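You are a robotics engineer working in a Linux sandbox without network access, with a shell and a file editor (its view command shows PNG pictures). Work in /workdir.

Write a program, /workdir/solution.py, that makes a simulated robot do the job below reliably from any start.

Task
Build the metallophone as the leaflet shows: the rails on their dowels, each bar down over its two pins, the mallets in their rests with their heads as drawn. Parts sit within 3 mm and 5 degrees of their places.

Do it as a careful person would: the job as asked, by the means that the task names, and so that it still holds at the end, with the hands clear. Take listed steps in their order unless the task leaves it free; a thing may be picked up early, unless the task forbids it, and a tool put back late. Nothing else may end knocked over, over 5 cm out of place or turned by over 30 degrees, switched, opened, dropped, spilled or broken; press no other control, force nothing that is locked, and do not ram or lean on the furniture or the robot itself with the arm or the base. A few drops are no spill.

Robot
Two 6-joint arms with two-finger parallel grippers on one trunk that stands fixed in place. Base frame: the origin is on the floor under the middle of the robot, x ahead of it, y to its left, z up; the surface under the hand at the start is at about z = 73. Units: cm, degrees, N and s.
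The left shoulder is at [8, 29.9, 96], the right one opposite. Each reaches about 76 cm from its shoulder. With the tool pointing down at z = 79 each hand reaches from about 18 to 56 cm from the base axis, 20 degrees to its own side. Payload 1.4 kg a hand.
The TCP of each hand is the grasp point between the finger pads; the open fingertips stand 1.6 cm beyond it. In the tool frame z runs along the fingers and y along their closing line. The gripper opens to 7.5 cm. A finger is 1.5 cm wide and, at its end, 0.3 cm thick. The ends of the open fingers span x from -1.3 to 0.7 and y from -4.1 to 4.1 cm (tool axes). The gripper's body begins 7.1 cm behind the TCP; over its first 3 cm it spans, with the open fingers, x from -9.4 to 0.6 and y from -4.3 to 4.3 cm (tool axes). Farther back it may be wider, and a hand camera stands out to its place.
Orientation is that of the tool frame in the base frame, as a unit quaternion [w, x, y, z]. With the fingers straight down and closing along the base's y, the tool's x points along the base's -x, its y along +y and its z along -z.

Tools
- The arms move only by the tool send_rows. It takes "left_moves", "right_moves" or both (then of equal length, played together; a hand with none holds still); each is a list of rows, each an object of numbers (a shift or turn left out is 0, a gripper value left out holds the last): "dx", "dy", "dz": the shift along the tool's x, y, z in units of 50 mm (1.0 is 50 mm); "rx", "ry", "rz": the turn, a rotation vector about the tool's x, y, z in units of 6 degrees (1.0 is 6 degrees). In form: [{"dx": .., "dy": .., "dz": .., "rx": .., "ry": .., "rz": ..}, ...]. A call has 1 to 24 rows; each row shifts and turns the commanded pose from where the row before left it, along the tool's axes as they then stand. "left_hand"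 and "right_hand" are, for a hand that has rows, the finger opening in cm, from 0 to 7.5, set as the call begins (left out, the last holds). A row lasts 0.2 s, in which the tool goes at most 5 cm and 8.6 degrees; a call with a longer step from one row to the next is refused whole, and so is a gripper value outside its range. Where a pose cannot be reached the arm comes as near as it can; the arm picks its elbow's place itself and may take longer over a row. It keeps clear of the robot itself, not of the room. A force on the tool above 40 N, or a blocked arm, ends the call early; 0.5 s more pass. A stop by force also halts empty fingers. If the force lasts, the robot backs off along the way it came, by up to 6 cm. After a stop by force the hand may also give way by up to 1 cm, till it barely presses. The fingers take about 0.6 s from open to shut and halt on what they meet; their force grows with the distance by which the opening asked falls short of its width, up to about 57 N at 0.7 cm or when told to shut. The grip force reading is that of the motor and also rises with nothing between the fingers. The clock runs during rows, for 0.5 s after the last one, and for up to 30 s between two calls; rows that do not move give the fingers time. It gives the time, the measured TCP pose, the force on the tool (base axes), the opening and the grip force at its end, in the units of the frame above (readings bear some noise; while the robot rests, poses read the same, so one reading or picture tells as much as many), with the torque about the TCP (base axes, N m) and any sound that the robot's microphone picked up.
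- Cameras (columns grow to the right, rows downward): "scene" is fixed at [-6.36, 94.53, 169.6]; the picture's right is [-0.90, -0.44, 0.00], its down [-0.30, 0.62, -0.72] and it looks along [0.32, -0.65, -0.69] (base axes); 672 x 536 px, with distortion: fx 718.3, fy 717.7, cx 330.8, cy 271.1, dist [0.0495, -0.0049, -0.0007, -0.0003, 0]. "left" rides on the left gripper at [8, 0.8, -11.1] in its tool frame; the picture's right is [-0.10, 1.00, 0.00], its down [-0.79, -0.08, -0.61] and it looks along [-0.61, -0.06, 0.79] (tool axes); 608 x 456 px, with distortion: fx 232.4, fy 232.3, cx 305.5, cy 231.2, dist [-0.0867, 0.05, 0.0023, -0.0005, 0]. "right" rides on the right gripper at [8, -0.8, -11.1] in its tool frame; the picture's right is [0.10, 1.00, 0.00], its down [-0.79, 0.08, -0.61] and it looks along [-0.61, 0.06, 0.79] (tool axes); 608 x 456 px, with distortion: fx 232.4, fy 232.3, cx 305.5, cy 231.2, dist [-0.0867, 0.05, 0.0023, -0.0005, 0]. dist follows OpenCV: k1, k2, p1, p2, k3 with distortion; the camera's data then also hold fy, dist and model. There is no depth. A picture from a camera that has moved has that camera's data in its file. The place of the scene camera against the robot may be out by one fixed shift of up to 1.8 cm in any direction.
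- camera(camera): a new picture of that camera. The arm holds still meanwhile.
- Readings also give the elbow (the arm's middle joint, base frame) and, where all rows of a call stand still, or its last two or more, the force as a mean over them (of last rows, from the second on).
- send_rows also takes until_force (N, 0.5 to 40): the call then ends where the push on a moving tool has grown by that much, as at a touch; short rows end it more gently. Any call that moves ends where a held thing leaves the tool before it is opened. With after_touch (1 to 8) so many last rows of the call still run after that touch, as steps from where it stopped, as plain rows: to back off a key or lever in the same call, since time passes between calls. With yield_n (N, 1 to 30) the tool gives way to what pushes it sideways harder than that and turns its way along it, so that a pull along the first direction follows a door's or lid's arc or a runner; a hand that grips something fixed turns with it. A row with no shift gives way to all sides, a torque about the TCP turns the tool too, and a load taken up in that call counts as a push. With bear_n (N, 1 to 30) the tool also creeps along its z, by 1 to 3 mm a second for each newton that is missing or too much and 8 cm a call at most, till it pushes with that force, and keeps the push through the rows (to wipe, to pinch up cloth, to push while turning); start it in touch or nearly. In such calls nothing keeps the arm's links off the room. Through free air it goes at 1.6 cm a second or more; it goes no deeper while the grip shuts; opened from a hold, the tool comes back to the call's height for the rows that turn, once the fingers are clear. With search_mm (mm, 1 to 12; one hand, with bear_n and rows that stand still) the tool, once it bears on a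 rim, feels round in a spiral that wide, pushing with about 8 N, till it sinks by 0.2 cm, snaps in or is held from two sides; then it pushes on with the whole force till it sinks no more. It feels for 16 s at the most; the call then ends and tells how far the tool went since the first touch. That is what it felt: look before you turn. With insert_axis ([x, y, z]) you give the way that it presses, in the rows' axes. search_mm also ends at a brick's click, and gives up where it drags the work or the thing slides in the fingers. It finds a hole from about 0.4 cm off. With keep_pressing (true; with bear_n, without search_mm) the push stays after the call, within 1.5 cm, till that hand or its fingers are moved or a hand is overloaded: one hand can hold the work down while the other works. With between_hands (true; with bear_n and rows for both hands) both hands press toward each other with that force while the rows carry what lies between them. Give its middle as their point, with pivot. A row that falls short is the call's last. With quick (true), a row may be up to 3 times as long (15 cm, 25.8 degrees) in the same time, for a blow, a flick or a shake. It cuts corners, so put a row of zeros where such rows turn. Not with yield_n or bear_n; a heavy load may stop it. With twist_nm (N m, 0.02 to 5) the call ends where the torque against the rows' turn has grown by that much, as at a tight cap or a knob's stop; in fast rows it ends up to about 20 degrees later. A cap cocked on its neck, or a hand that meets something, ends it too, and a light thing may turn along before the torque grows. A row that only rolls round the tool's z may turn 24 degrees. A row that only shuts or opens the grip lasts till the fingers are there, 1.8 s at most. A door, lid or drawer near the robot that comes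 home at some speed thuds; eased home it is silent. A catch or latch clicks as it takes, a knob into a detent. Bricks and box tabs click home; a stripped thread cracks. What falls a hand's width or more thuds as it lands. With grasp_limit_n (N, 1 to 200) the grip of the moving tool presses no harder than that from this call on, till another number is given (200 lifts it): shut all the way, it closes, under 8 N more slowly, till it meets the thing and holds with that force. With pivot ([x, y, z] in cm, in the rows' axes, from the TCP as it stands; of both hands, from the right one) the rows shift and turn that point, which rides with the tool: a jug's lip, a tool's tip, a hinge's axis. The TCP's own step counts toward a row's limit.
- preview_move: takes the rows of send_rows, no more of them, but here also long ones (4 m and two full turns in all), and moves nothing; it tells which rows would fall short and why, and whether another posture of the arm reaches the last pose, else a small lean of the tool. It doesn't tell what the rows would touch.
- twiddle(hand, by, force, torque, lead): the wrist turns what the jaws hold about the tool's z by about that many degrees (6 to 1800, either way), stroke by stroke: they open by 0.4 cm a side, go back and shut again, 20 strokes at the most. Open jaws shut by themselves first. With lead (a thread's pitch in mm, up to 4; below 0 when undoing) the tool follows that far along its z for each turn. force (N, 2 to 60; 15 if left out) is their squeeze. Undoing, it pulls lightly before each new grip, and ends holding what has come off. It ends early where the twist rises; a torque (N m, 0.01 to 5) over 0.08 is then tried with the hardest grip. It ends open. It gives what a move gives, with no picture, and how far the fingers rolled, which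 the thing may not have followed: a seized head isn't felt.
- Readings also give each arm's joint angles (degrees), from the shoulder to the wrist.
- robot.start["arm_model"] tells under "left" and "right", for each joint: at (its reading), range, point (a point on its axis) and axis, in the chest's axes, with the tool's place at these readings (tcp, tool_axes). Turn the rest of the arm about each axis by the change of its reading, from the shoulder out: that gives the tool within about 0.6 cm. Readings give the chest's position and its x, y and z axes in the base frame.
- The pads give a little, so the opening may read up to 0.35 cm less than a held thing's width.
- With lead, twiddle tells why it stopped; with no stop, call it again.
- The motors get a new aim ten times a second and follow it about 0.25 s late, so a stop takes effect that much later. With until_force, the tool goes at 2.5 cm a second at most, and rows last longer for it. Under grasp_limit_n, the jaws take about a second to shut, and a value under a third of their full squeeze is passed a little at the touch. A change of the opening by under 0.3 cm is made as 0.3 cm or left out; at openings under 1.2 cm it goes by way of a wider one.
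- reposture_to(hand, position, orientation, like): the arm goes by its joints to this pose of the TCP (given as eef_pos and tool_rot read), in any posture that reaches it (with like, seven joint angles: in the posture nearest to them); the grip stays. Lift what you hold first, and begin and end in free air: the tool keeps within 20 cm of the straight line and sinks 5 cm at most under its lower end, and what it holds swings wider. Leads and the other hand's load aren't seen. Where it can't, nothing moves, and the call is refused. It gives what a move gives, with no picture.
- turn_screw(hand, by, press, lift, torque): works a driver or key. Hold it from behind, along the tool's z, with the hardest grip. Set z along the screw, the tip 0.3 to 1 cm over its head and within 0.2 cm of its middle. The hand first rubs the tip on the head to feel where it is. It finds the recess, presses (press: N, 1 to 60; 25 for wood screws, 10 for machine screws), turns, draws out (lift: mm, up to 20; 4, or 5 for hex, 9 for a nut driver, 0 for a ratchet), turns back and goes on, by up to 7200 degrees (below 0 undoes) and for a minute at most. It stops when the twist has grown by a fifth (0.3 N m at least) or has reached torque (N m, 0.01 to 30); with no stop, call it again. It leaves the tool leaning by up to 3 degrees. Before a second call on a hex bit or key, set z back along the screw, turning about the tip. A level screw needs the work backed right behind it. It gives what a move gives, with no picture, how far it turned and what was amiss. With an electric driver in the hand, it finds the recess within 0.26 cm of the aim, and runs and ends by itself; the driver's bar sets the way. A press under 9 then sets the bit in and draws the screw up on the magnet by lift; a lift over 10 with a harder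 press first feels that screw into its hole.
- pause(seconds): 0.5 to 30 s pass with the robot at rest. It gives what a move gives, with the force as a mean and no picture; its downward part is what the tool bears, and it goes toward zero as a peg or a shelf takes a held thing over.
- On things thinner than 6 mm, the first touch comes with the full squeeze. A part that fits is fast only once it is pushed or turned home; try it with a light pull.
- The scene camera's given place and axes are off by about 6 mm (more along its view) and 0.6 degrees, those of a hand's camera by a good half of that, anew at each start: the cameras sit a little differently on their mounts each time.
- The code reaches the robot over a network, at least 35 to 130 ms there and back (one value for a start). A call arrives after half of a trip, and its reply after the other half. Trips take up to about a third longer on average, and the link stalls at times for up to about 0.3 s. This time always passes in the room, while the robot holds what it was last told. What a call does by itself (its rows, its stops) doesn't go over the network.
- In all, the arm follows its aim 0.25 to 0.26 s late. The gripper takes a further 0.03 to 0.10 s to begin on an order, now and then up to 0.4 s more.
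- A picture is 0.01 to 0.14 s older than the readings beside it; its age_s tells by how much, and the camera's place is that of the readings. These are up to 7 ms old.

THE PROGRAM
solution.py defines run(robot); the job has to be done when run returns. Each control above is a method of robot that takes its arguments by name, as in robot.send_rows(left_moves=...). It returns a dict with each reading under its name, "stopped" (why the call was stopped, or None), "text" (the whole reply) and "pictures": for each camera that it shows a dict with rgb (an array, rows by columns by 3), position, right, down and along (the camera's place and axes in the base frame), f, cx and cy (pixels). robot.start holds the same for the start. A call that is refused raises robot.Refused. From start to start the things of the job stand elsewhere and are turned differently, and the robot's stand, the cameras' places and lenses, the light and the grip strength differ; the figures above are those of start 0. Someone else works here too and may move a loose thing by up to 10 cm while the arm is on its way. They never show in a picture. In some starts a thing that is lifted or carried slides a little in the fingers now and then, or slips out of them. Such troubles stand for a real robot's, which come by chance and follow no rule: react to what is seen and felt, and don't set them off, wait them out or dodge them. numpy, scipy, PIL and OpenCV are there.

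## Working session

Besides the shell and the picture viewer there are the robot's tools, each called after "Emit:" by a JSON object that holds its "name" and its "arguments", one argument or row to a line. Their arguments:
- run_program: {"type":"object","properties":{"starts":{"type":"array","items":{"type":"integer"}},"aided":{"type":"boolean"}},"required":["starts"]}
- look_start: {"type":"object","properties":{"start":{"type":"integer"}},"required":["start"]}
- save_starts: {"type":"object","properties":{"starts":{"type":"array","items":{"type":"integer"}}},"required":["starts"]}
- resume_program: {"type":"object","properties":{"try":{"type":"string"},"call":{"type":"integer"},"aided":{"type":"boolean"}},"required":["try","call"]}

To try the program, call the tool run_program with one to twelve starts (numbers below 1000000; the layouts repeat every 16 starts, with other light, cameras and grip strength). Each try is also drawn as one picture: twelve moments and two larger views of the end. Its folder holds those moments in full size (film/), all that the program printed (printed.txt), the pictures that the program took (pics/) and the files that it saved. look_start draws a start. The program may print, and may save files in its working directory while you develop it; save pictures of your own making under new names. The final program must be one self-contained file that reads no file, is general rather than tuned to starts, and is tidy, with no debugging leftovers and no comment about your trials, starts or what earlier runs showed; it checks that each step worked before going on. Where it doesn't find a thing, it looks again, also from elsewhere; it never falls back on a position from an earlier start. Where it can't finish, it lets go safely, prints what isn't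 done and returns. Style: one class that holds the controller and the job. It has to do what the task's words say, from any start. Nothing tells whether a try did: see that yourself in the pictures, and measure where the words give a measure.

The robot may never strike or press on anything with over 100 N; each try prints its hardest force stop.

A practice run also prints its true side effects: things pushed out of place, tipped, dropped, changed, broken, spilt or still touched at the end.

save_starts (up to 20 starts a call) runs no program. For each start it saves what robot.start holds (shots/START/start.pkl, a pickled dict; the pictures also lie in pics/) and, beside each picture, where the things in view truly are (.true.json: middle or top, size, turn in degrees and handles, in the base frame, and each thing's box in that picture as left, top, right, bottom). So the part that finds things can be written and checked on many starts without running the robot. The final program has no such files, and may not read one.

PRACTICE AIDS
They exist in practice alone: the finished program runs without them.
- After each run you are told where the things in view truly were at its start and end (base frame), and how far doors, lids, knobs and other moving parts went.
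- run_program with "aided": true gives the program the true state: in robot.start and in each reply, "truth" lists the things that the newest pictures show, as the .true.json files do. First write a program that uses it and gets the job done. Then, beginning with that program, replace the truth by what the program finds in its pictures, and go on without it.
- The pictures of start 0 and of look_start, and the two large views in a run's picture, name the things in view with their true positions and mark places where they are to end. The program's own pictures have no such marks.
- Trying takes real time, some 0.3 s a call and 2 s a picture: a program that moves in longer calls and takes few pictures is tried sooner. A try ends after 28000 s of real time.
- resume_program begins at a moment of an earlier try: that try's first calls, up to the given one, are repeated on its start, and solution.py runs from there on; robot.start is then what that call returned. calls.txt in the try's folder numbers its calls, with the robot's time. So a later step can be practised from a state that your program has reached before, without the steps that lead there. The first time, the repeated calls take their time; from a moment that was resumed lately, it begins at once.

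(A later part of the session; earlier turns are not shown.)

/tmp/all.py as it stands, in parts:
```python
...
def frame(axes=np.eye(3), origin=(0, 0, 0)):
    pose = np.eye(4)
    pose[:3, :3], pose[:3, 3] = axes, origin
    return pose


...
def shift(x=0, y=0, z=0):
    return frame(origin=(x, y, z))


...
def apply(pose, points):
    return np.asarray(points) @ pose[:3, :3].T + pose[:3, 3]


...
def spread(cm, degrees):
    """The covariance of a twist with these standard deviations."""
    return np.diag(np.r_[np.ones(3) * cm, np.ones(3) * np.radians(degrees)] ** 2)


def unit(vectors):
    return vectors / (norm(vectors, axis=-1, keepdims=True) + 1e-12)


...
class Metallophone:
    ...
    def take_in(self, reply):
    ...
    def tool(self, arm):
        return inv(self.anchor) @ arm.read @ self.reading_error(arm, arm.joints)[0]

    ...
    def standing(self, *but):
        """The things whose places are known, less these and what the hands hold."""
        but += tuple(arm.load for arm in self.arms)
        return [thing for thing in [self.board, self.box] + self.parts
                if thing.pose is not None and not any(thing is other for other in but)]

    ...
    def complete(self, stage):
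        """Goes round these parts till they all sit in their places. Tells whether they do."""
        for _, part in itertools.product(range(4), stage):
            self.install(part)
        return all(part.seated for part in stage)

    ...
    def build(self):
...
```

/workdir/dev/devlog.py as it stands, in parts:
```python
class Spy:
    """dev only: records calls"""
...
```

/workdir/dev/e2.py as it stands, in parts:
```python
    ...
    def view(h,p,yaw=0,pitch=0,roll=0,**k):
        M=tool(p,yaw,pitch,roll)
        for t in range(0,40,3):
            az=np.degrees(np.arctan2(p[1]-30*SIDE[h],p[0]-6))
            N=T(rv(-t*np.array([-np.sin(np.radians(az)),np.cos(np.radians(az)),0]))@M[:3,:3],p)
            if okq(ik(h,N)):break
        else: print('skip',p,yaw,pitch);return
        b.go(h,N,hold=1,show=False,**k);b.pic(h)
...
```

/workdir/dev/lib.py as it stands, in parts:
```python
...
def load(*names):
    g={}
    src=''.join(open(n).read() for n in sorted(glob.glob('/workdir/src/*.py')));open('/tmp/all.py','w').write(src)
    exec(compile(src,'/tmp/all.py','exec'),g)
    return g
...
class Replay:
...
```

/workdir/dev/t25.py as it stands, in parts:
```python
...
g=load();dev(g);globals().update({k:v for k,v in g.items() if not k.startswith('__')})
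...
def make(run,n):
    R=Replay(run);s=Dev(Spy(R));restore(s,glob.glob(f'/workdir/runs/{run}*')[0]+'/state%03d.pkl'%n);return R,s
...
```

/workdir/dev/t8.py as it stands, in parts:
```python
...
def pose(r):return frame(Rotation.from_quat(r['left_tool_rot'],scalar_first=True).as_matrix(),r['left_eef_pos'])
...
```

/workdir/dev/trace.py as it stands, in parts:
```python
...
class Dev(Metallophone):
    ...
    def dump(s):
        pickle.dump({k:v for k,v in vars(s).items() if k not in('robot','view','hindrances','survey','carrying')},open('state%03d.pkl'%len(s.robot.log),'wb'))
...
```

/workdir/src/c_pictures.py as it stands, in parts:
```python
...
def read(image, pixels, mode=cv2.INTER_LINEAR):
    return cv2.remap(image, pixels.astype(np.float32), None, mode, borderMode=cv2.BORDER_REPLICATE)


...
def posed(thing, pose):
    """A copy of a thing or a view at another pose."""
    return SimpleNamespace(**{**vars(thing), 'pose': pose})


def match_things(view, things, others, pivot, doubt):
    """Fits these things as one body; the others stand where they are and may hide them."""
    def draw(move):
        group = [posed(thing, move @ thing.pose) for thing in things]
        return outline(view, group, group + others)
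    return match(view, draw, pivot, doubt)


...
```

```bash
cd /workdir && ls runs/025_start75 | head -30 | tr '\n' ' '; cat dev/m.py; grep -n "mallet" runs/025_start75/printed.txt | head -20 | cut -c1-200; sed -n '/ROUTE mallet/,/review red/p' runs/025_start75/printed.txt | head -42 | cut -c1-170
```

```text
calls.txt film film.png log.pkl o016.jpg o018.jpg o023.jpg o025.jpg o027.jpg o029.jpg o031.jpg o033.jpg o035.jpg o037.jpg o039.jpg o042.jpg o044.jpg o051.jpg o053.jpg o058.jpg o060.jpg o062.jpg o064.jpg o066.jpg o068.jpg o070.jpg o072.jpg o074.jpg o077.jpg o080.jpg import sys,cv2,numpy as np,glob
run=glob.glob('/workdir/runs/%s*'%sys.argv[1])[0];ims=[]
for n in sys.argv[2:]:
    im=cv2.imread('%s/o%03d.jpg'%(run,int(n)));im=cv2.resize(im[60:760,150:1066],None,fx=.66,fy=.66,interpolation=cv2.INTER_AREA)
    im=(255*(im/255.)**.75).astype(np.uint8);cv2.putText(im,n,(5,25),0,.8,(0,255,255),2);ims.append(im)
c=min(3,len(ims)) if len(ims)!=4 else 2
while len(ims)%c:ims.append(ims[0]*0)
cv2.imwrite('/workdir/v/a.png',np.vstack([np.hstack(ims[i:i+c]) for i in range(0,len(ims),c)]))
11: 13   25   spot mallet 0.94 [-11.08 -28.08   1.42] -90 slope -0 bank 0 11
12: 13   25   spot mallet 0.92 [-11.09  28.15   1.42] 90 slope -0 bank 0 6
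196:345  654 ROUTE mallet right final c0 t10/10 l12/25   0s
201:355  676  route mallet right final c0 t10/10 l13/24   0s
209:370  699   confirm mallet True False cam 0.72/611 d0.14/0.2 box 0.71 0.1,1.0,0.1 0.71 0.71 [-0.5 -0.6 -0.   2.3 -0.7 -0. ]
210:370  699 ROUTE mallet right final c0 t10/10 l25/25   0s
214:375  706 ROUTE mallet right final c0 t14/10 l28/25   0s
219:385  721  route mallet right final c0 t14/10 l27/24   0s
245:432  778   confirm mallet True True cam 0.72/632 d0.05/0.1 box 0.71 0.3,1.0,-0.0 0.69 0.67 [ 0.2 -0.6 -0.   1.6 -0.6 -0. ]
246:432  778 ROUTE mallet left final c0 t5/5 l10/37   0s
251:443  801  route mallet left final c0 t5/5 l10/37   0s
263:466  830   confirm mallet True True cam 0.66/555 d0.03/0.1 box 0.66 -0.1,-0.6,-0.1 0.82 0.82 [-0.6  0.6  0.  -0.3  0.6  0. ]
276:475  851 review mallet False 0.81/87 [ 0.4  0.   1.9  0.  -0.  -0. ] | 0.81/89 [0.7 0.8 4.  0.7 1.6 3.6] | 0.84/92 [0.4 0.5 4.8 0.4 2.2 6.4] | 0.82/68 [ 1.  -0.3  3.9 -0.3 -0.   0. ]
277:475  851 review mallet True 0.82/91 [-0.5  0.7  0.6  0.7  0.   0. ] | 0.83/92 [-0.1  0.8  1.   0.8  0.   0. ] | 0.81/87 [0.5 0.9 2.2 0.9 0.  0. ] | 0.83/92 [-0.2  1.1  1.   1.1  0.   0. ]
278:475  851 ROUTE mallet right final c0 t12/10 l26/25   0s
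283:485  877  route mallet right final c0 t12/10 l26/24   0s
292:502  900   confirm mallet True False cam 0.71/655 d0.06/0.0 box 0.70 0.2,-0.3,-0.1 0.66 0.64 [-0.   0.  -0.   2.6 -0.  -0. ]
293:502  900 ROUTE mallet right final c0 t10/10 l25/25   0s
298:512  915  route mallet right final c0 t9/10 l23/25   0s
309:533  942   confirm mallet True True cam 0.71/703 d0.03/0.1 box 0.71 0.4,-0.3,-0.1 0.72 0.71 [-0.4 -0.2 -0.   2.  -0.2 -0. ]
345  654 ROUTE mallet right final c0 t10/10 l12/25   0s
348  665   recheck True cam 0.77/492 d0.15/0.3 box 0.73 0.0,0.7,0.1 0.80 0.80 [-0.16 -0.11  0.    0.   -0.    0.11]
350  668   recheck True cam 0.75/427 d0.10/0.2 box 0.72 0.0,0.8,0.1 0.78 0.77 [ 0.    0.02 -0.    0.   -0.   -0.1 ]
353  674   shut True 0.56 amiss [-0.05  0.11 -0.08] 
355  676   watch True w0.56 cam 0.74/416 d0.04/0.2 box 0.69 0.0,0.9,0.1 0.83 slip 0.16/1.0  F1
355  676  route mallet right final c0 t10/10 l13/24   0s
357  682   watch True w0.56 cam 0.72/684 d0.28/0.4 box 0.71 0.0,0.9,0.1 0.73 slip 0.05/0.5 off [ 5.6  0.2 31.3  3.8  0.2 31.7] F2
359  685   watch True w0.56 cam 0.72/627 d0.06/0.1 box 0.71 0.1,1.0,0.1 0.74 slip 0.02/0.1 off [ 1.5  0.3 18.3  1.7  0.3 18.7] F1
361  688   watch True w0.56 cam 0.72/548 d0.03/0.0 box 0.71 0.1,1.0,0.1 0.77 slip 0.03/0.2 off [ 0.4 -0.7  9.5  0.2 -0.7  8.5] F1
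361  688   lower
363  690   watch True w0.56 cam 0.71/536 d0.05/0.1 box 0.71 0.1,1.0,0.1 0.78 slip 0.04/0.1 off [1.  0.2 7.4 0.8 0.2 7.3] F2
365  692   watch True w0.56 cam 0.71/539 d0.07/0.0 box 0.71 0.1,1.0,0.1 0.77 slip 0.05/0.2 off [0.7 0.2 6.1 0.3 0.2 6.4] F5
367  694   watch True w0.56 cam 0.70/511 d0.04/0.1 box 0.69 0.1,1.0,0.1 0.76 slip 0.13/0.7 off [-0.3  0.1  0.5  0.7  0.1  2.8] F6
370  699   confirm mallet True False cam 0.72/611 d0.14/0.2 box 0.71 0.1,1.0,0.1 0.71 0.71 [-0.5 -0.6 -0.   2.3 -0.7 -0. ]
370  699 ROUTE mallet right final c0 t10/10 l25/25   0s
373  703   recheck True cam 0.73/786 d0.14/0.2 box 0.72 0.1,1.0,0.0 0.69 [-0.07  0.04  0.16  0.07  3.34 -0.16]
375  706   recheck True cam 0.72/665 d0.18/0.2 box 0.72 0.1,1.0,0.0 0.72 [ 0.02  0.06  0.22  0.28  0.32 -0.57]
375  706  PICK FAILED 1.98
375  706 ROUTE mallet right final c0 t14/10 l28/25   0s
378  709   recheck True cam 0.73/784 d0.03/0.1 box 0.72 0.1,1.0,0.0 0.68 [-0.02  0.03  0.13  0.02  1.38 -0.04]
380  712   recheck True cam 0.71/652 d0.04/0.1 box 0.70 0.1,1.0,0.0 0.72 [ 0.03 -0.02  0.12  0.02 -0.38  0.12]
383  719   shut True 0.56 amiss [-0.28 -0.08 -0.15] 
385  721   watch True w0.56 cam 0.72/675 d0.10/0.1 box 0.71 0.1,1.0,0.0 0.73 slip 0.23/0.3  F1
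385  721  route mallet right final c0 t14/10 l27/24   0s
387  724   watch True w0.56 cam 0.73/700 d0.05/0.1 box 0.72 0.1,1.0,0.0 0.67 0.67 slip 0.05/0.2 off [ 0.9  1.9 30.6  2.2  1.9 31.7] F2
389  727   watch True w0.56 cam 0.72/617 d0.08/0.1 box 0.71 0.1,1.0,0.0 0.74 slip 0.03/0.2 off [ 0.5 -0.1 16.5  0.4 -0.1 17.1] F1
391  730   watch True w0.56 cam 0.71/556 d0.02/0.1 box 0.70 0.1,1.0,0.0 0.76 slip 0.16/1.0 off [-1.1  0.2  8.8 -3.4  0.1  8.6] F1
393  732   watch True w0.56 cam 0.72/595 d0.02/0.1 box 0.72 0.1,1.0,0.0 0.71 0.73 slip 0.08/0.6 off [ 1.2  0.9 12.2  0.1  0.9 12.4] F1
395  735   watch True w0.56 cam 0.72/592 d0.02/0.1 box 0.71 0.1,1.0,0.0 0.74 slip 0.04/0.2 off [ 1.3  1.3 11.4  0.7  1.3 11.8] F2
397  738   watch True w0.56 cam 0.71/573 d0.02/0.0 box 0.71 0.2,1.0,0.0 0.74 slip 0.03/0.1 off [-1.2  0.6 11.2 -1.4  0.6 11.6] F1
397  738   lower
399  741   watch True w0.56 cam 0.71/547 d0.15/0.1 box 0.71 0.2,1.0,-0.0 0.80 slip 0.09/0.5 off [-0.8  0.7  5.7 -1.4  0.7  7.5] F3
401  743   watch True w0.56 cam 0.70/527 d0.09/0.1 box 0.70 0.2,1.0,-0.0 0.81 slip 0.12/0.7 off [-1.   0.7  1.3 -1.3  0.7  4.5] F4
403  745   watch True w0.56 cam 0.71/533 d0.03/0.1 box 0.71 0.2,1.0,-0.1 0.80 slip 0.05/0.3 off [-0.9  0.9  0.5 -1.2  0.8  4.3] F5
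405  746   watch True w0.56 cam 0.71/530 d0.02/0.0 box 0.71 0.2,1.0,-0.1 0.80 slip 0.03/0.1 off [-1.   1.1  0.2 -1.5  1.   4.2] F5
407  748   watch True w0.56 cam 0.71/532 d0.03/0.1 box 0.71 0.3,1.0,-0.1 0.80 slip 0.02/0.1 off [-0.9  1.2 -0.1 -1.2  1.1  4.2] F6
409  750   watch True w0.56 cam 0.71/528 d0.02/0.0 box 0.70 0.3,1.0,-0.1 0.77 slip 0.01/0.1 off [-0.9  1.1 -0.2 -1.3  1.   4.2] F7
411  752   watch True w0.56 cam 0.71/530 d0.05/0.1 box 0.71 0.3,1.0,-0.1 0.76 slip 0.01/0.1 off [-0.9  1.1 -0.2 -1.1  1.   4.4] F8
413  754   watch True w0.56 cam 0.70/523 d0.04/0.0 box 0.70 0.3,1.0,-0.1 0.76 slip 0.02/0.1 off [-0.9  1.   0.  -1.1  1.   4.7] F8
415  756   watch True w0.56 cam 0.71/521 d0.04/0.1 box 0.70 0.3,1.0,-0.1 0.78 slip 0.02/0.1 off [-0.8  1.   0.2 -1.1  0.9  4.9] F8
415  756   LOWER FAILED
417  759   watch True w0.56 cam 0.70/526 d0.11/0.1 box 0.70 0.3,1.0,-0.0 0.80 slip 0.08/0.7 off [ 0.3 -2.7  3.5  2.5 -2.8  6.9] F1
```

```bash
cd /workdir && ls runs/025_start75/pics | sed -n '1,5p' && ls runs/025_start75/o4[01]* runs/025_start75/o47* | tr '\n' ' ' && python dev/m.py 025_start75 365 413 472 474
```

```text
000_left.json
000_left.png
000_right.json
000_right.png
000_scene.json
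runs/025_start75/o401.jpg runs/025_start75/o403.jpg runs/025_start75/o405.jpg runs/025_start75/o407.jpg runs/025_start75/o409.jpg runs/025_start75/o411.jpg runs/025_start75/o413.jpg runs/025_start75/o415.jpg runs/025_start75/o417.jpg runs/025_start75/o419.jpg runs/025_start75/o471.jpg runs/025_start75/o473.jpg runs/025_start75/o475.jpg runs/025_start75/o478.jpg [ WARN:0@0.042] global loadsave.cpp:275 findDecoder imread_('/workdir/runs/025_start75/o472.jpg'): can't open/read file: check file path/integrity
Traceback (most recent call last):
  File "/workdir/dev/m.py", line 4, in <module>
    im=cv2.imread('%s/o%03d.jpg'%(run,int(n)));im=cv2.resize(im[60:760,150:1066],None,fx=.66,fy=.66,interpolation=cv2.INTER_AREA)
                                                             ~~^^^^^^^^^^^^^^^^^
TypeError: 'NoneType' object is not subscriptable
```

View /workdir/v/a.png

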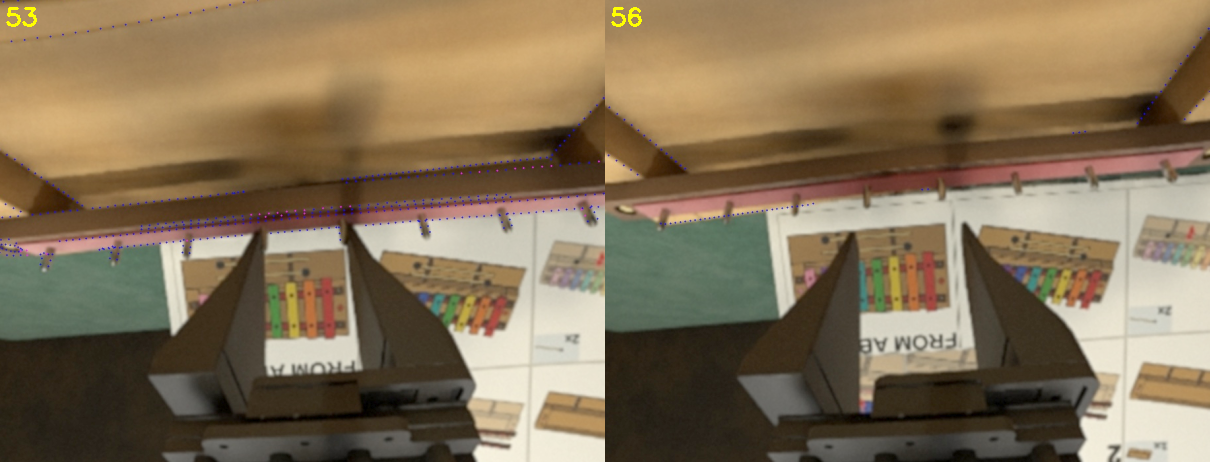

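```bash
cd /workdir && ls runs/025_start75/pics | grep -E "^(36[0-9]|41[0-5]|47[0-5])_.*png" | tr '\n' ' '; python dev/m.py 025_start75 365 413 471 473
```

```text
360_left.png 362_left.png 368_left.png 410_right.png 413_right.png 470_right.png 472_right.png 474_right.png 
```

View /workdir/v/a.png

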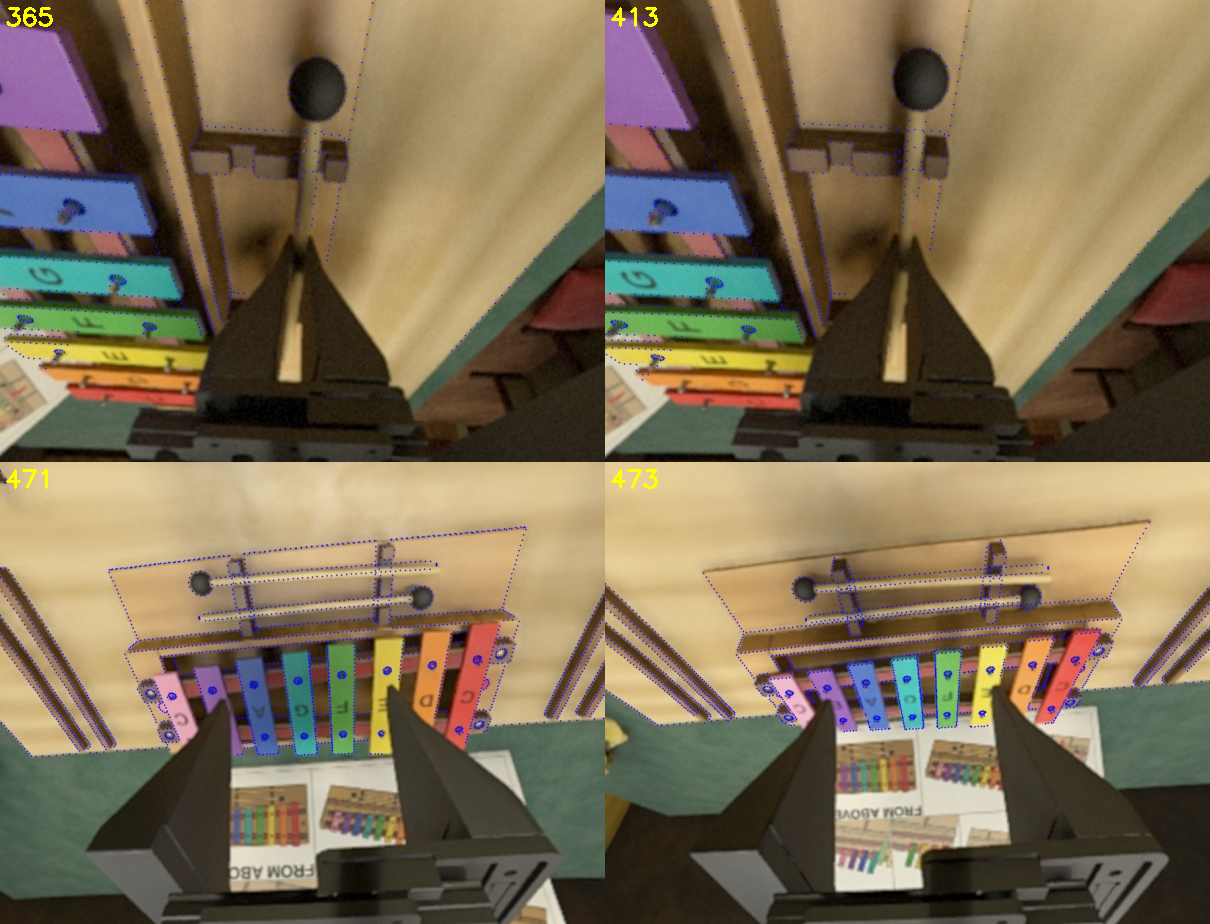

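```bash
cd /workdir && cat dev/lib.py && cat dev/t27.py | head -30 && ls runs/025_start75/state* | tr '\n' ' '
```

```text
import glob,pickle,json,sys,time
def load(*names):
    g={}
    src=''.join(open(n).read() for n in sorted(glob.glob('/workdir/src/*.py')));open('/tmp/all.py','w').write(src)
    exec(compile(src,'/tmp/all.py','exec'),g)
    return g
import numpy as np, cv2
np.set_printoptions(suppress=True,linewidth=200,precision=2)
def campose(p):
    from scipy.spatial.transform import Rotation
    M=np.eye(4);M[:3,:3]=Rotation.from_matrix(np.array([p['right'],p['down'],p['along']]).T).as_matrix();M[:3,3]=p['position'];return M
def draw(g,view,fits,z=2,crop=None):
    im=cv2.resize(view.rgb.astype(np.uint8),None,fx=z,fy=z,interpolation=cv2.INTER_CUBIC)
    hm=cv2.resize(view.hidden.astype(np.uint8),None,fx=z,fy=z,interpolation=cv2.INTER_NEAREST)
    cv2.drawContours(im,cv2.findContours(hm,cv2.RETR_LIST,cv2.CHAIN_APPROX_NONE)[0],-1,(120,120,255),1)
    for P,met in fits:
        for u,m in zip(g['project'](view,P),met):
            cv2.circle(im,tuple(np.round((u+.5)*z-.5).astype(int)),1,(0,0,255) if m>.5 else (255,0,255),-1)
    if crop: im=im[crop[2]*z:crop[3]*z,crop[0]*z:crop[1]*z]
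    return im
class Replay:
    class Refused(Exception):pass
    def __init__(s,run):
        s.start,s.rec=pickle.load(open(glob.glob(f'/workdir/runs/{run}*/log.pkl')[0],'rb'));s.i=0
    def nxt(s,k):
        kk,a,r=s.rec[s.i];s.i+=1;assert kk==k,(s.i,kk,k);return r
    def camera(s,**a):return s.nxt('camera')
    def send_rows(s,**a):return s.nxt('send_rows')
def dev(g):
    for n in('devlog','trace'):exec(open(f'/workdir/dev/{n}.py').read(),g)
from t25 import *
# offline find from logged pictures: t27.py RUN STATE PART n n n
R,s=make(sys.argv[1],int(sys.argv[2]));part=s.parts[int(sys.argv[3])];ns=[n for n in map(int,sys.argv[4:]) if R.rec[n-1][0]=='camera']
def look_at(*a,**k):
    if ns:n=ns.pop(0);v=view_at(R,s,n);v and setattr(v,'n',n);return v
s.look_at=look_at;part.pose=None
t=time.time();print(s.find(part),time.time()-t)
runs/025_start75/state013.pkl runs/025_start75/state042.pkl runs/025_start75/state077.pkl runs/025_start75/state120.pkl runs/025_start75/state149.pkl runs/025_start75/state181.pkl runs/025_start75/state209.pkl runs/025_start75/state241.pkl runs/025_start75/state265.pkl runs/025_start75/state317.pkl runs/025_start75/state345.pkl runs/025_start75/state432.pkl runs/025_start75/state466.pkl runs/025_start75/state475.pkl runs/025_start75/state533.pkl runs/025_start75/state542.pkl runs/025_start75/state579.pkl 
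```

```bash
cd /workdir && cat > dev/t31.py <<'E'
# replay the mallet stage of logged runs, keep the in-hand views
from t25 import *
import re,io,contextlib
from multiprocessing import Pool
def one(run):
    txt=open(f'/workdir/runs/{run}/printed.txt').read()
    n=int(re.search(r'^\s*(\d+)\s+\d+ ROUTE mallet',txt,re.M).group(1))
    R,s=make(run,n);R.i=n;m=n-1
    while R.rec[m][0]=='camera':m-=1
    s.take_in(R.rec[m][2]);s.robot.log=R.rec[:n];s.dump=lambda:0;s.snap=lambda:0
    out=[];w=s.watch
    def watch(arm):
        g0=arm.grip;ok=w(arm);v=s.view
        out.append(dict(n=v.n,view=v,grip0=g0,grip=arm.grip,mount=arm.mount,opening=arm.opening,things=[posed(t,t.pose) for t in s.standing()],part=posed(arm.load,arm.load.pose),hand=arm.hand,k=[p is arm.load for p in s.mallets].index(True),goal=None if getattr(s,'goal',None) is None else s.box.pose@s.goal));return ok
    s.watch=watch
    with contextlib.redirect_stdout(io.StringIO()):
        try:s.complete(s.mallets)
        except Exception as e:print('EXC',e,file=sys.stderr)
    for o in out:o['view'].checks=[]
    pickle.dump(out,open(f'/tmp/mal_{run}.pkl','wb'))
    return run,[(o['k'],o['hand'][0],round(float(np.degrees(np.arcsin(o['grip'][1,0]))),1),round(float(10*(o['grip'][1,3]+2*o['grip'][1,0])),1)) for o in out]
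runs=sorted(p.split('/')[-1] for p in glob.glob('/workdir/runs/025_*'))
with Pool(4) as P:
    for r,l in P.map(one,runs):
        print(r)
        for k in(0,1):print('   ',[x[1] for x in l if x[0]==k][:1],' '.join('%.1f/%.1f'%x[2:] for x in l if x[0]==k))
E
nproc; cd dev && OMP_NUM_THREADS=1 timeout 560 python t31.py 2>&1 | cut -c1-260
```

```text
2
EXC (353, 'camera', 'send_rows')
025_start65
    ['l'] 0.1/-0.3 0.3/-0.5 0.4/-0.6 0.4/-0.5 0.5/-0.6 0.6/-0.8
    [] 
025_start66
    ['r'] -0.9/1.1 -0.8/1.1 -0.9/1.1 -0.9/1.0 -1.0/1.1 -1.0/1.0 -1.1/1.0 -1.0/1.0 -1.0/1.0 -1.0/0.9 -0.9/0.8 -1.0/1.1 -1.1/1.3 -1.0/1.3 -1.1/1.3 -0.9/1.2 -0.9/1.1 -0.9/1.0 -1.0/1.2 -1.1/1.3 -1.1/1.4 -1.2/1.2 -1.1/1.2 -1.1/1.1 -0.5/0.7 -0.9/1.1 -0.9/1.1 -0.8/0.
    ['l'] -0.3/0.3 0.7/-0.9 1.0/-1.0 1.0/-1.1 1.1/-1.3 1.2/-1.2 1.3/-1.3 1.3/-1.4 1.4/-1.4 1.4/-1.4 1.4/-1.4
025_start68
    ['l'] -0.5/0.5 0.0/-0.2 0.3/-0.5 0.3/-0.5 0.3/-0.5 0.5/-0.6
    ['r'] 0.4/-0.5 -0.6/0.8 -1.0/1.2 -1.2/1.4 -1.3/1.3 -1.2/1.3 -1.2/1.3 -1.2/1.2 -1.3/1.2 -1.2/1.2 -1.2/1.1
025_start73
    ['l'] 0.2/-0.4 0.6/-0.8 0.7/-1.0 0.6/-0.8 0.7/-0.9 0.7/-0.9 0.7/-0.8 0.7/-0.8 0.7/-0.7 0.7/-0.7 0.8/-0.8 0.8/-0.7
    ['r'] -0.5/0.7 -0.8/1.1 -0.7/1.0 -0.8/1.0 -0.8/1.1 -0.6/0.9 -0.6/0.8 -0.9/1.1 -0.7/0.9 -0.8/1.0 -0.7/0.9 -0.6/0.7
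025_start75
    ['r'] -1.0/1.1 -1.5/1.5 -1.4/1.4 -1.6/1.6 -1.6/1.6 -1.7/1.8 -1.7/1.6 -0.1/-0.2 0.1/-0.6 -0.0/-0.3 -1.0/0.9 -1.6/1.5 -1.8/1.8 -1.6/1.6 -1.7/1.4 -1.7/1.3 -1.7/1.3 -1.8/1.4 -1.7/1.3 -1.7/1.3 -1.7/1.2 -1.8/1.2 -1.8/1.2 -1.1/0.6 -1.3/1.0 -1.5/1.3 -1.6/1.4 -1.7/
    ['l'] 0.5/-0.7 0.7/-0.8 0.7/-0.8 0.7/-0.8 0.8/-0.9 0.8/-0.7 0.8/-0.7 0.8/-0.7 0.8/-0.7 0.8/-0.7 0.8/-0.8
025_start76
    ['r'] -0.5/1.2 -1.0/2.0 -1.0/1.9 -0.9/1.9 -0.9/1.8 -1.3/2.1
    ['l'] -0.1/0.7 0.5/0.0 0.7/-0.2 0.8/-0.4 1.0/-0.5 1.0/-0.5 1.0/-0.5 1.1/-0.5
025_start77
    ['r'] -0.5/0.9 -0.9/1.4 -1.0/1.6 -0.7/1.1 -0.7/1.2 -0.7/1.1 -0.6/1.0 -0.5/0.9 -0.4/0.8 -0.4/0.8
    ['l'] 0.0/-0.3 0.6/-1.0 0.8/-1.4 0.8/-1.2 0.7/-1.2 0.8/-1.2 0.8/-1.0
025_start78
    ['r'] 0.7/-0.5 0.0/0.6 -0.4/1.0 -0.4/1.1 -0.6/1.3 -0.6/1.3 -0.7/1.4 -0.6/1.2
    ['l'] 0.0/0.0 0.5/-0.5 0.7/-0.7 0.7/-0.7 0.8/-0.8 0.7/-0.7 0.8/-0.7 0.7/-0.7 0.8/-0.7
```

```bash
cd /workdir && cat > dev/t32.py <<'E'
from t25 import *
for f in sorted(glob.glob('/tmp/mal_*.pkl')):
    L=pickle.load(open(f,'rb'))
    for k in(0,1):
        res=[]
        for o in [o for o in L if o['k']==k][:8]:
            v=o['view'];tool=v.pose@inv(o['mount']);g=o['grip']
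            # flatten into the plane of the pads
            a=unit(g[:3,0]*(1,0,1));G=frame(np.c_[a,(0,1,0),np.cross(a,(0,1,0))],g[:3,3]*(1,0,1))
            p=o['part'];row=[]
            ball=posed(p,tool@G);ball.rods=()
            for thing in(ball,posed(p,tool@G)):
                fit=match_things(v,[thing],o['things'],tool@shift(z=1),spread(np.array([.15,.1,.15]),np.array([.01,1,.01])))
                row.append(np.nan if not fit else 10*apply(inv(tool)@fit.move@tool@G,(9.05,0,0))[1])
            res.append(row+[fit.score])
        if res:res=np.array(res);print(f[-6:-4],[o['hand'] for o in L if o['k']==k][0][0],'ball',res[:,0].round(1),'all',res[:,1].round(1),res[:,2].mean().round(2))
E
cd dev && OMP_NUM_THREADS=1 timeout 560 python t32.py 2>&1 | cut -c1-260
```

```text
65 l ball [-0.1 -0.1 -0.1 -0.  -0.  -0. ] all [-0.1 -0.1 -0.2 -0.2 -0.2 -0.3] 0.81
66 r ball [-0.2 -0.  -0.2 -0.1 -0.2 -0.2 -0.3 -0.3] all [-0.2  0.2  0.1  0.1  0.1  0.   0.1  0.2] 0.72
66 l ball [-0.   0.1  0.1  0.1  0.1  0.2  0.3  0.2] all [-0.  -0.1 -0.2 -0.2 -0.3 -0.1 -0.2 -0.2] 0.74
68 l ball [-0.2 -0.1 -0.1 -0.1 -0.  -0. ] all [ 0.  -0.1 -0.2 -0.2 -0.2 -0.2] 0.82
68 r ball [-0.  -0.2 -0.2 -0.2 -0.3 -0.3 -0.3 -0.3] all [-0.2  0.2  0.2  0.3  0.   0.2  0.2  0. ] 0.79
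73 l ball [ 0.  -0.1 -0.1 -0.1 -0.   0.   0.   0.1] all [-0.1 -0.3 -0.3 -0.2 -0.3 -0.2 -0.2 -0.2] 0.81
73 r ball [-0.   0.1  0.1  0.1  0.1  0.1  0.   0. ] all [ 0.1 -0.   0.1  0.2  0.1  0.   0.1  0.1] 0.8
75 r ball [-0.2 -0.4 -0.4 -0.4 -0.4 -0.4 -0.5 -0.4] all [ 0.3 -0.2 -0.3 -0.4 -0.3 -0.3 -0.3 -0.4] 0.71
75 l ball [-0.   0.1  0.1  0.1  0.1  0.3  0.3  0.3] all [-0.2 -0.1 -0.2 -0.2 -0.2 -0.  -0.  -0.1] 0.83
76 r ball [0.5 0.6 0.6 0.6 0.6 0.5] all [0.6 0.9 0.9 0.9 0.8 0.7] 0.75
76 l ball [0.4 0.6 0.6 0.6 0.7 0.7 0.7 0.7] all [0.5 0.4 0.4 0.3 0.3 0.3 0.3 0.4] 0.77
77 r ball [0.2 0.2 0.2 0.3 0.3 0.3 0.3 0.2] all [0.5 0.3 0.5 0.3 0.4 0.3 0.4 0.3] 0.8
77 l ball [-0.2 -0.3 -0.3 -0.3 -0.3 -0.1 -0.1] all [-0.3 -0.5 -0.6 -0.4 -0.5 -0.3 -0.4] 0.81
78 r ball [0.3 0.4 0.4 0.4 0.4 0.4 0.4 0.4] all [0.2 0.5 0.6 0.7 0.6 0.6 0.6 0.6] 0.81
78 l ball [0.  0.1 0.1 0.2 0.2 0.2 0.3 0.2] all [ 0.1  0.  -0.  -0.1 -0.  -0.1  0.   0. ] 0.82
```

```bash
cd /workdir && p(){ awk -v a=$2 -v b=$3 '$1+0>=a && $1+0<=b' runs/025_start$1/printed.txt | sed 's/cam [0-9./]* d[0-9./]* box [0-9.]* [-0-9.,]*//' | cut -c1-140; echo; }; p 65 138 196; p 73 140 175; p 75 278 317
```

```text
139  296   confirm orange bar True True  0.70 0.71 [ 0.3  0.2 -0.   0.3  0.3 -0. ]
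139  296 ROUTE yellow bar right final c7 t35/35 l14/11   0s
142  306   recheck True  0.83 0.83 [-0.01 -0.09  0.    0.    0.   -0.19]
144  309   recheck True  0.82 0.82 [ 0.03  0.01  0.    0.   -0.    0.11]
147  315   shut True 2.09 amiss [-0.22 -0.   -0.25] 
149  318   watch True w2.09  0.82 slip 0.21/0.4  F1
149  318  route yellow bar right final c0 t35/35 l12/11   0s
152  326   watch True w2.09  0.67 0.68 slip 0.15/0.4 off [-1.5 -3.6 32.7 -1.5 -3.  33.8] F6
154  329   watch True w2.09  0.77 slip 0.01/0.1 off [-0.4 -1.3 19.4 -0.4 -1.1 20. ] F1
156  332   watch True w2.09  0.77 slip 0.06/0.1 off [-0.9 -0.1 14.6 -0.9 -0.1 14.9] F1
156  332   lower
158  335   watch True w2.09  0.80 slip 0.01/0.3 off [-0.1  0.4 12.  -0.1  0.4 11.8] F4
158  335   CIRCLE
160  341   watch True w2.09  0.80 slip 0.01/0.4 off [ 0.   0.3 11.8  0.1  0.6 10.9] F3
160  341   LOWER FAILED
162  344   watch True w2.09  0.78 slip 0.01/0.2 off [-1.8 -0.4 19.4 -1.8 -0.2 19.1] F1
164  347   watch True w2.09  0.74 slip 0.00/0.1 off [ 0.6 -0.8 20.2  0.6 -0.9 20.3] F0
166  350   watch True w2.09  0.79 slip 0.01/0.2 off [ 1.4 -0.4 18.8  1.4 -0.1 18.5] F1
168  353   watch True w2.09  0.75 slip 0.01/0.2 off [ 1.3  0.6 17.6  1.3  0.5 17.8] F1
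170  356   watch True w2.09  0.75 slip 0.01/0.1 off [-0.6  1.2 16.3 -0.6  1.3 16.5] F6
172  359   watch True w2.09  0.79 slip 0.02/0.1 off [-1.6 -0.7 14.4 -1.6 -0.6 14.7] F1
172  359   lower
174  361   watch True w2.09  0.77 slip 0.03/0.1 off [-0.2  0.5 12.4 -0.2  0.5 12.4] F3
174  361   CIRCLE
176  367   watch True w2.09  0.77 slip 0.02/0.2 off [-0.   0.3 12.1 -0.   0.2 11.6] F3
176  367   LOWER FAILED
178  370   watch True w2.09  0.77 slip 0.01/0.1 off [-0.4  1.2 20.4 -0.4  0.8 20.4] F4
180  373   watch True w2.09  0.72 slip 0.06/0.2 off [ 0.7 -0.4 25.6  0.7 -0.2 25.2] F1
182  376   watch True w2.09  0.76 slip 0.05/0.2 off [ 1.4  0.  18.4  1.4 -0.2 18.2] F1
184  379   watch True w2.09  0.76 slip 0.01/0.1 off [-0.  -0.6 16.8 -0.  -0.7 16.9] F1
184  379   lower
186  382   watch True w2.09  0.77 slip 0.01/0.1 off [-0.2  0.2  6.6 -0.2 -0.   6.7] F1
188  384   watch True w2.09  0.70 0.70 slip 0.02/0.2 off [-0.4 -0.1  1.  -0.4 -0.   1. ] F1
191  389   confirm yellow bar True True  0.64 0.63 [1.  0.1 0.  1.  0.2 0. ]
191  389 ROUTE green bar left final c0 t15/15 l29/16   0s
196  402   recheck True cam 0.78/550 d0.21/0.4 0.85 0.85 [ 0.01 -0.14 -0.    0.    0.   -0.04]

141  292   watch True w2.06  0.65 0.65 slip 0.04/0.4 off [-0.2  0.  19.7 -0.2  0.3 20.4] F3
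143  295   watch True w2.06  0.63 0.63 slip 0.02/0.2 off [ 1.  -1.4 17.6  1.  -1.2 17.8] F2
145  298   watch True w2.06  0.65 0.65 slip 0.03/0.1 off [-1.5  0.7 16.6 -1.5  0.3 16.8] F1
147  302   watch True w2.06  0.65 0.62 slip 0.02/0.2 off [ 0.4  0.  18.2  0.4 -0.2 18.2] F0
147  302   lower
149  305   watch True w2.06  0.63 0.63 slip 0.03/0.6 off [-0.1 -0.5  8.4 -0.1  0.3  8.4] F1
151  307   watch True w2.06  0.66 0.64 slip 0.08/1.0 off [-0.2 -1.9  1.3 -0.2 -0.3  0.9] F3
153  309   watch True w2.06  0.61 0.63 slip 0.20/1.3 off [-1.9  0.1  1.8 -1.9 -0.8  0.3] F3
155  311   watch True w2.06  0.60 0.62 slip 0.02/0.3 off [-1.9  0.   2.2 -1.9 -0.5  0.8] F3
157  314   watch True w2.06  0.54 0.61 0.68 slip 0.76/9.8 off [-0.1 -0.2 15.3  1.1 -0.   2.4] F5
157  314   CIRCLE
159  320   watch True w2.06  0.67 0.66 slip 0.04/0.1 off [-0.3 -0.1 15.6  0.9  0.   2.8] F4
159  320   LOWER FAILED
161  323   watch True w2.06  0.60 0.58 0.59 slip 0.21/1.6 off [ 2.9 -1.  35.3  4.1  0.9 22.4] F2
161  323  SEAT FAILED
161  323  route yellow bar right STOP [-14. -12.   0.] 90 c13 t20/9 l10/15   1s
163  331   watch True w2.06  0.57 0.81 slip 0.98/11.3  F1
168  339   recheck True  0.85 0.84 [-0.06  0.15 -0.   -0.    0.   -0.17]
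168  339 ROUTE yellow bar right final c1 t20/20 l13/15 flush  0s
171  343   recheck True  0.85 0.85 [-0.03 -0.01  0.   -0.    0.   -0.  ]
173  346   recheck True  0.83 0.83 [ 0.02 -0.   -0.   -0.   -0.   -0.04]

278  544   watch True w2.11  0.68 0.70 slip 0.08/0.5 off [ 0.4 -1.  40.3  0.4 -1.4 39.8] F1
280  547   watch True w2.11  0.77 slip 0.04/0.6 off [-0.6 -1.1 23.1 -0.5 -1.1 22.6] F1
282  550   watch True w2.11  0.70 0.71 slip 0.02/0.1 off [ 1.6 -0.1 17.1  1.6  0.1 16.8] F2
284  554   watch True w2.11  0.69 0.68 slip 0.01/0.2 off [ 1.   0.8 17.3  1.   0.9 17. ] F0
286  557   watch True w2.11  0.73 slip 0.02/0.2 off [ 0.8 -0.7 16.8  0.8 -0.8 17. ] F1
286  557   lower
288  560   watch True w2.11  0.65 0.66 slip 0.02/0.3 off [-0.7  1.   7.6 -0.7  1.   8. ] F0
290  562   watch True w2.11  0.65 0.68 slip 0.03/0.2 off [-0.7  1.1  1.  -0.7  1.   1.3] F6
292  564   watch True w2.11  0.65 0.63 slip 0.01/0.2 off [-0.7  1.1  0.8 -0.7  1.   1.3] F2
294  566   watch True w2.11  0.66 0.66 slip 0.03/0.1 off [-0.8  1.   1.  -0.8  1.   1.6] F2
296  569   watch True w2.11  0.60 0.67 0.68 slip 0.66/11.2 off [ 0.3  1.  12.8  1.2  0.8  2.5] F1
296  569   CIRCLE
298  575   watch True w2.11  0.63 0.63 slip 0.03/0.5 off [ 1.6  0.2 12.4  2.5  0.   2.4] F2
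298  575   LOWER FAILED
300  579   watch True w2.11  0.58 0.68 slip 0.44/4.7 off [-1.3 -1.3 22.  -1.1 -1.3 17.5] F1
302  582   watch True w2.11  0.71 0.73 slip 0.30/3.9 off [-0.7 -1.4 15.2 -0.5 -1.2 19. ] F6
304  585   watch True w2.11  0.72 0.71 slip 0.06/1.0 off [-0.7 -1.2 17.9 -0.7 -1.2 18.7] F3
306  588   watch True w2.08  0.71 0.71 slip 0.01/0.3 off [ 1.   0.1 18.3  1.   0.2 18.3] F1
306  588   lower
308  592   watch True w2.08  0.67 0.67 slip 0.06/0.4 off [-1.6  0.1  5.2 -1.6  0.2  5.6] F0
310  594   watch True w2.08  0.68 0.70 slip 0.05/0.4 off [-1.8  0.   1.9 -1.8  0.1  2. ] F2
312  596   watch True w2.08  0.62 0.62 slip 0.04/0.8 off [0.5 1.5 1.6 0.5 1.7 2.3] F2
314  598   watch True w2.08  0.64 0.71 slip 0.03/0.1 off [-0.   1.3  1.5 -0.   1.2  2.3] F3
317  603   confirm purple bar True True  0.68 0.70 [0.5 1.3 0.  0.5 1.1 0. ]
317  603 ROUTE pink bar left final c0 t20/20 l30/15   0s
```

```bash
cd /workdir && python - <<'E'
import cv2,numpy as np
ims=[]
for r,ns in(('73',(155,157)),('75',(294,296))):
    for n in ns:
        im=cv2.imread('runs/025_start%s/o%03d.jpg'%(r,n))[120:680,330:890];im=(255*(im/255.)**.75).astype(np.uint8);cv2.putText(im,r+':%d'%n,(5,25),0,.8,(0,255,255),2);ims.append(im)
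cv2.imwrite('v/a.png',np.vstack([np.hstack(ims[:2]),np.hstack(ims[2:])]))
E
```

```text
(no output)
```

View /workdir/v/a.png

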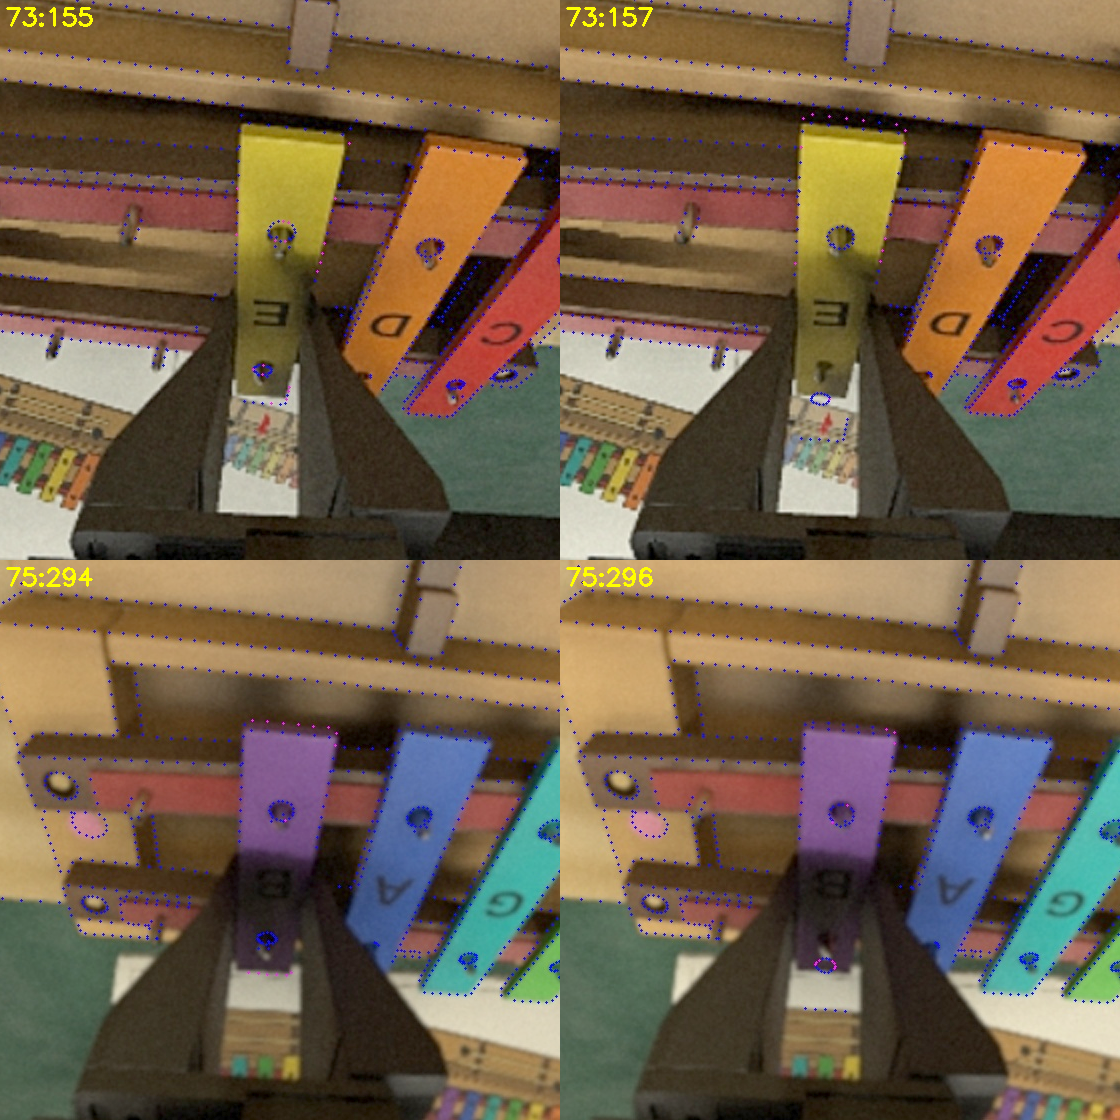

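```bash
cd /workdir && cp -r src /tmp/src025 && cat > dev/t33.py <<'E'
# replay whole runs with the code that made them; keep every fit's question and answer
from t25 import *
import re,io,contextlib
from multiprocessing import Pool
def one(run):
    R=Replay(run);s=Dev(Spy(R));s.dump=lambda:0;s.snap=lambda:0;out=[];mt=g['_mt']
    def rec(view,things,others,pivot,doubt):
        f=mt(view,things,others,pivot,doubt)
        names=[];fr=sys._getframe(2)
        while fr and len(names)<6:names.append(fr.f_code.co_name);fr=fr.f_back
        who=next((n for n in names if n in('locate','follow_box','watch','recheck','examine','judge','settled')),'?')
        out.append(dict(n=view.n,who=who,pose=view.pose,hidden=np.packbits(view.hidden),things=[(t.name,t.pose) for t in things],others=[(t.name,t.pose) for t in others],pivot=pivot,doubt=doubt,score=f and f.score,move=f and f.move,met=f and f.met.sum()))
        return f
    g['_mt']=rec
    with contextlib.redirect_stdout(io.StringIO()):
        try:s.build()
        except Exception as e:print('EXC',run,e,file=sys.stderr)
    g['_mt']=mt
    pickle.dump(out,open(f'/tmp/fits_{run}.pkl','wb'));return run,R.i,len(R.rec),len(out)
runs=sorted(p.split('/')[-1] for p in glob.glob('/workdir/runs/025_*'))
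with Pool(2) as P:
    for r in P.imap(one,runs):print(r,flush=True)
E
cd dev && OMP_NUM_THREADS=1 OPENBLAS_NUM_THREADS=1 python t33.py 2>&1 | cut -c1-200
```

```text
Still running in the background as job /tmp/bash_jobs.1000/dd69c162391a (pid 6357).
```

```bash
J=/tmp/bash_jobs.1000/dd69c162391a; cat $J/stdout; cat $J/rc 2>/dev/null; ls -la /tmp/fits_* 2>/dev/null; pgrep -af t33
```

```text
('025_start65', 396, 396, 780)
('025_start66', 517, 517, 967)
('025_start68', 397, 397, 762)
('025_start73', 449, 449, 945)
('025_start75', 589, 589, 1286)
('025_start76', 338, 338, 715)
('025_start77', 378, 378, 729)
('025_start78', 392, 392, 786)
0
-rw-r--r-- 1 agent agent 28099101 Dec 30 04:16 /tmp/fits_025_start65.pkl
-rw-r--r-- 1 agent agent 34943675 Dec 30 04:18 /tmp/fits_025_start66.pkl
-rw-r--r-- 1 agent agent 27487990 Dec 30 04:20 /tmp/fits_025_start68.pkl
-rw-r--r-- 1 agent agent 34045934 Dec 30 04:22 /tmp/fits_025_start73.pkl
-rw-r--r-- 1 agent agent 46451679 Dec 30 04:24 /tmp/fits_025_start75.pkl
-rw-r--r-- 1 agent agent 25732075 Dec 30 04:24 /tmp/fits_025_start76.pkl
-rw-r--r-- 1 agent agent 26265897 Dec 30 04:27 /tmp/fits_025_start77.pkl
-rw-r--r-- 1 agent agent 28322002 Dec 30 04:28 /tmp/fits_025_start78.pkl
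```

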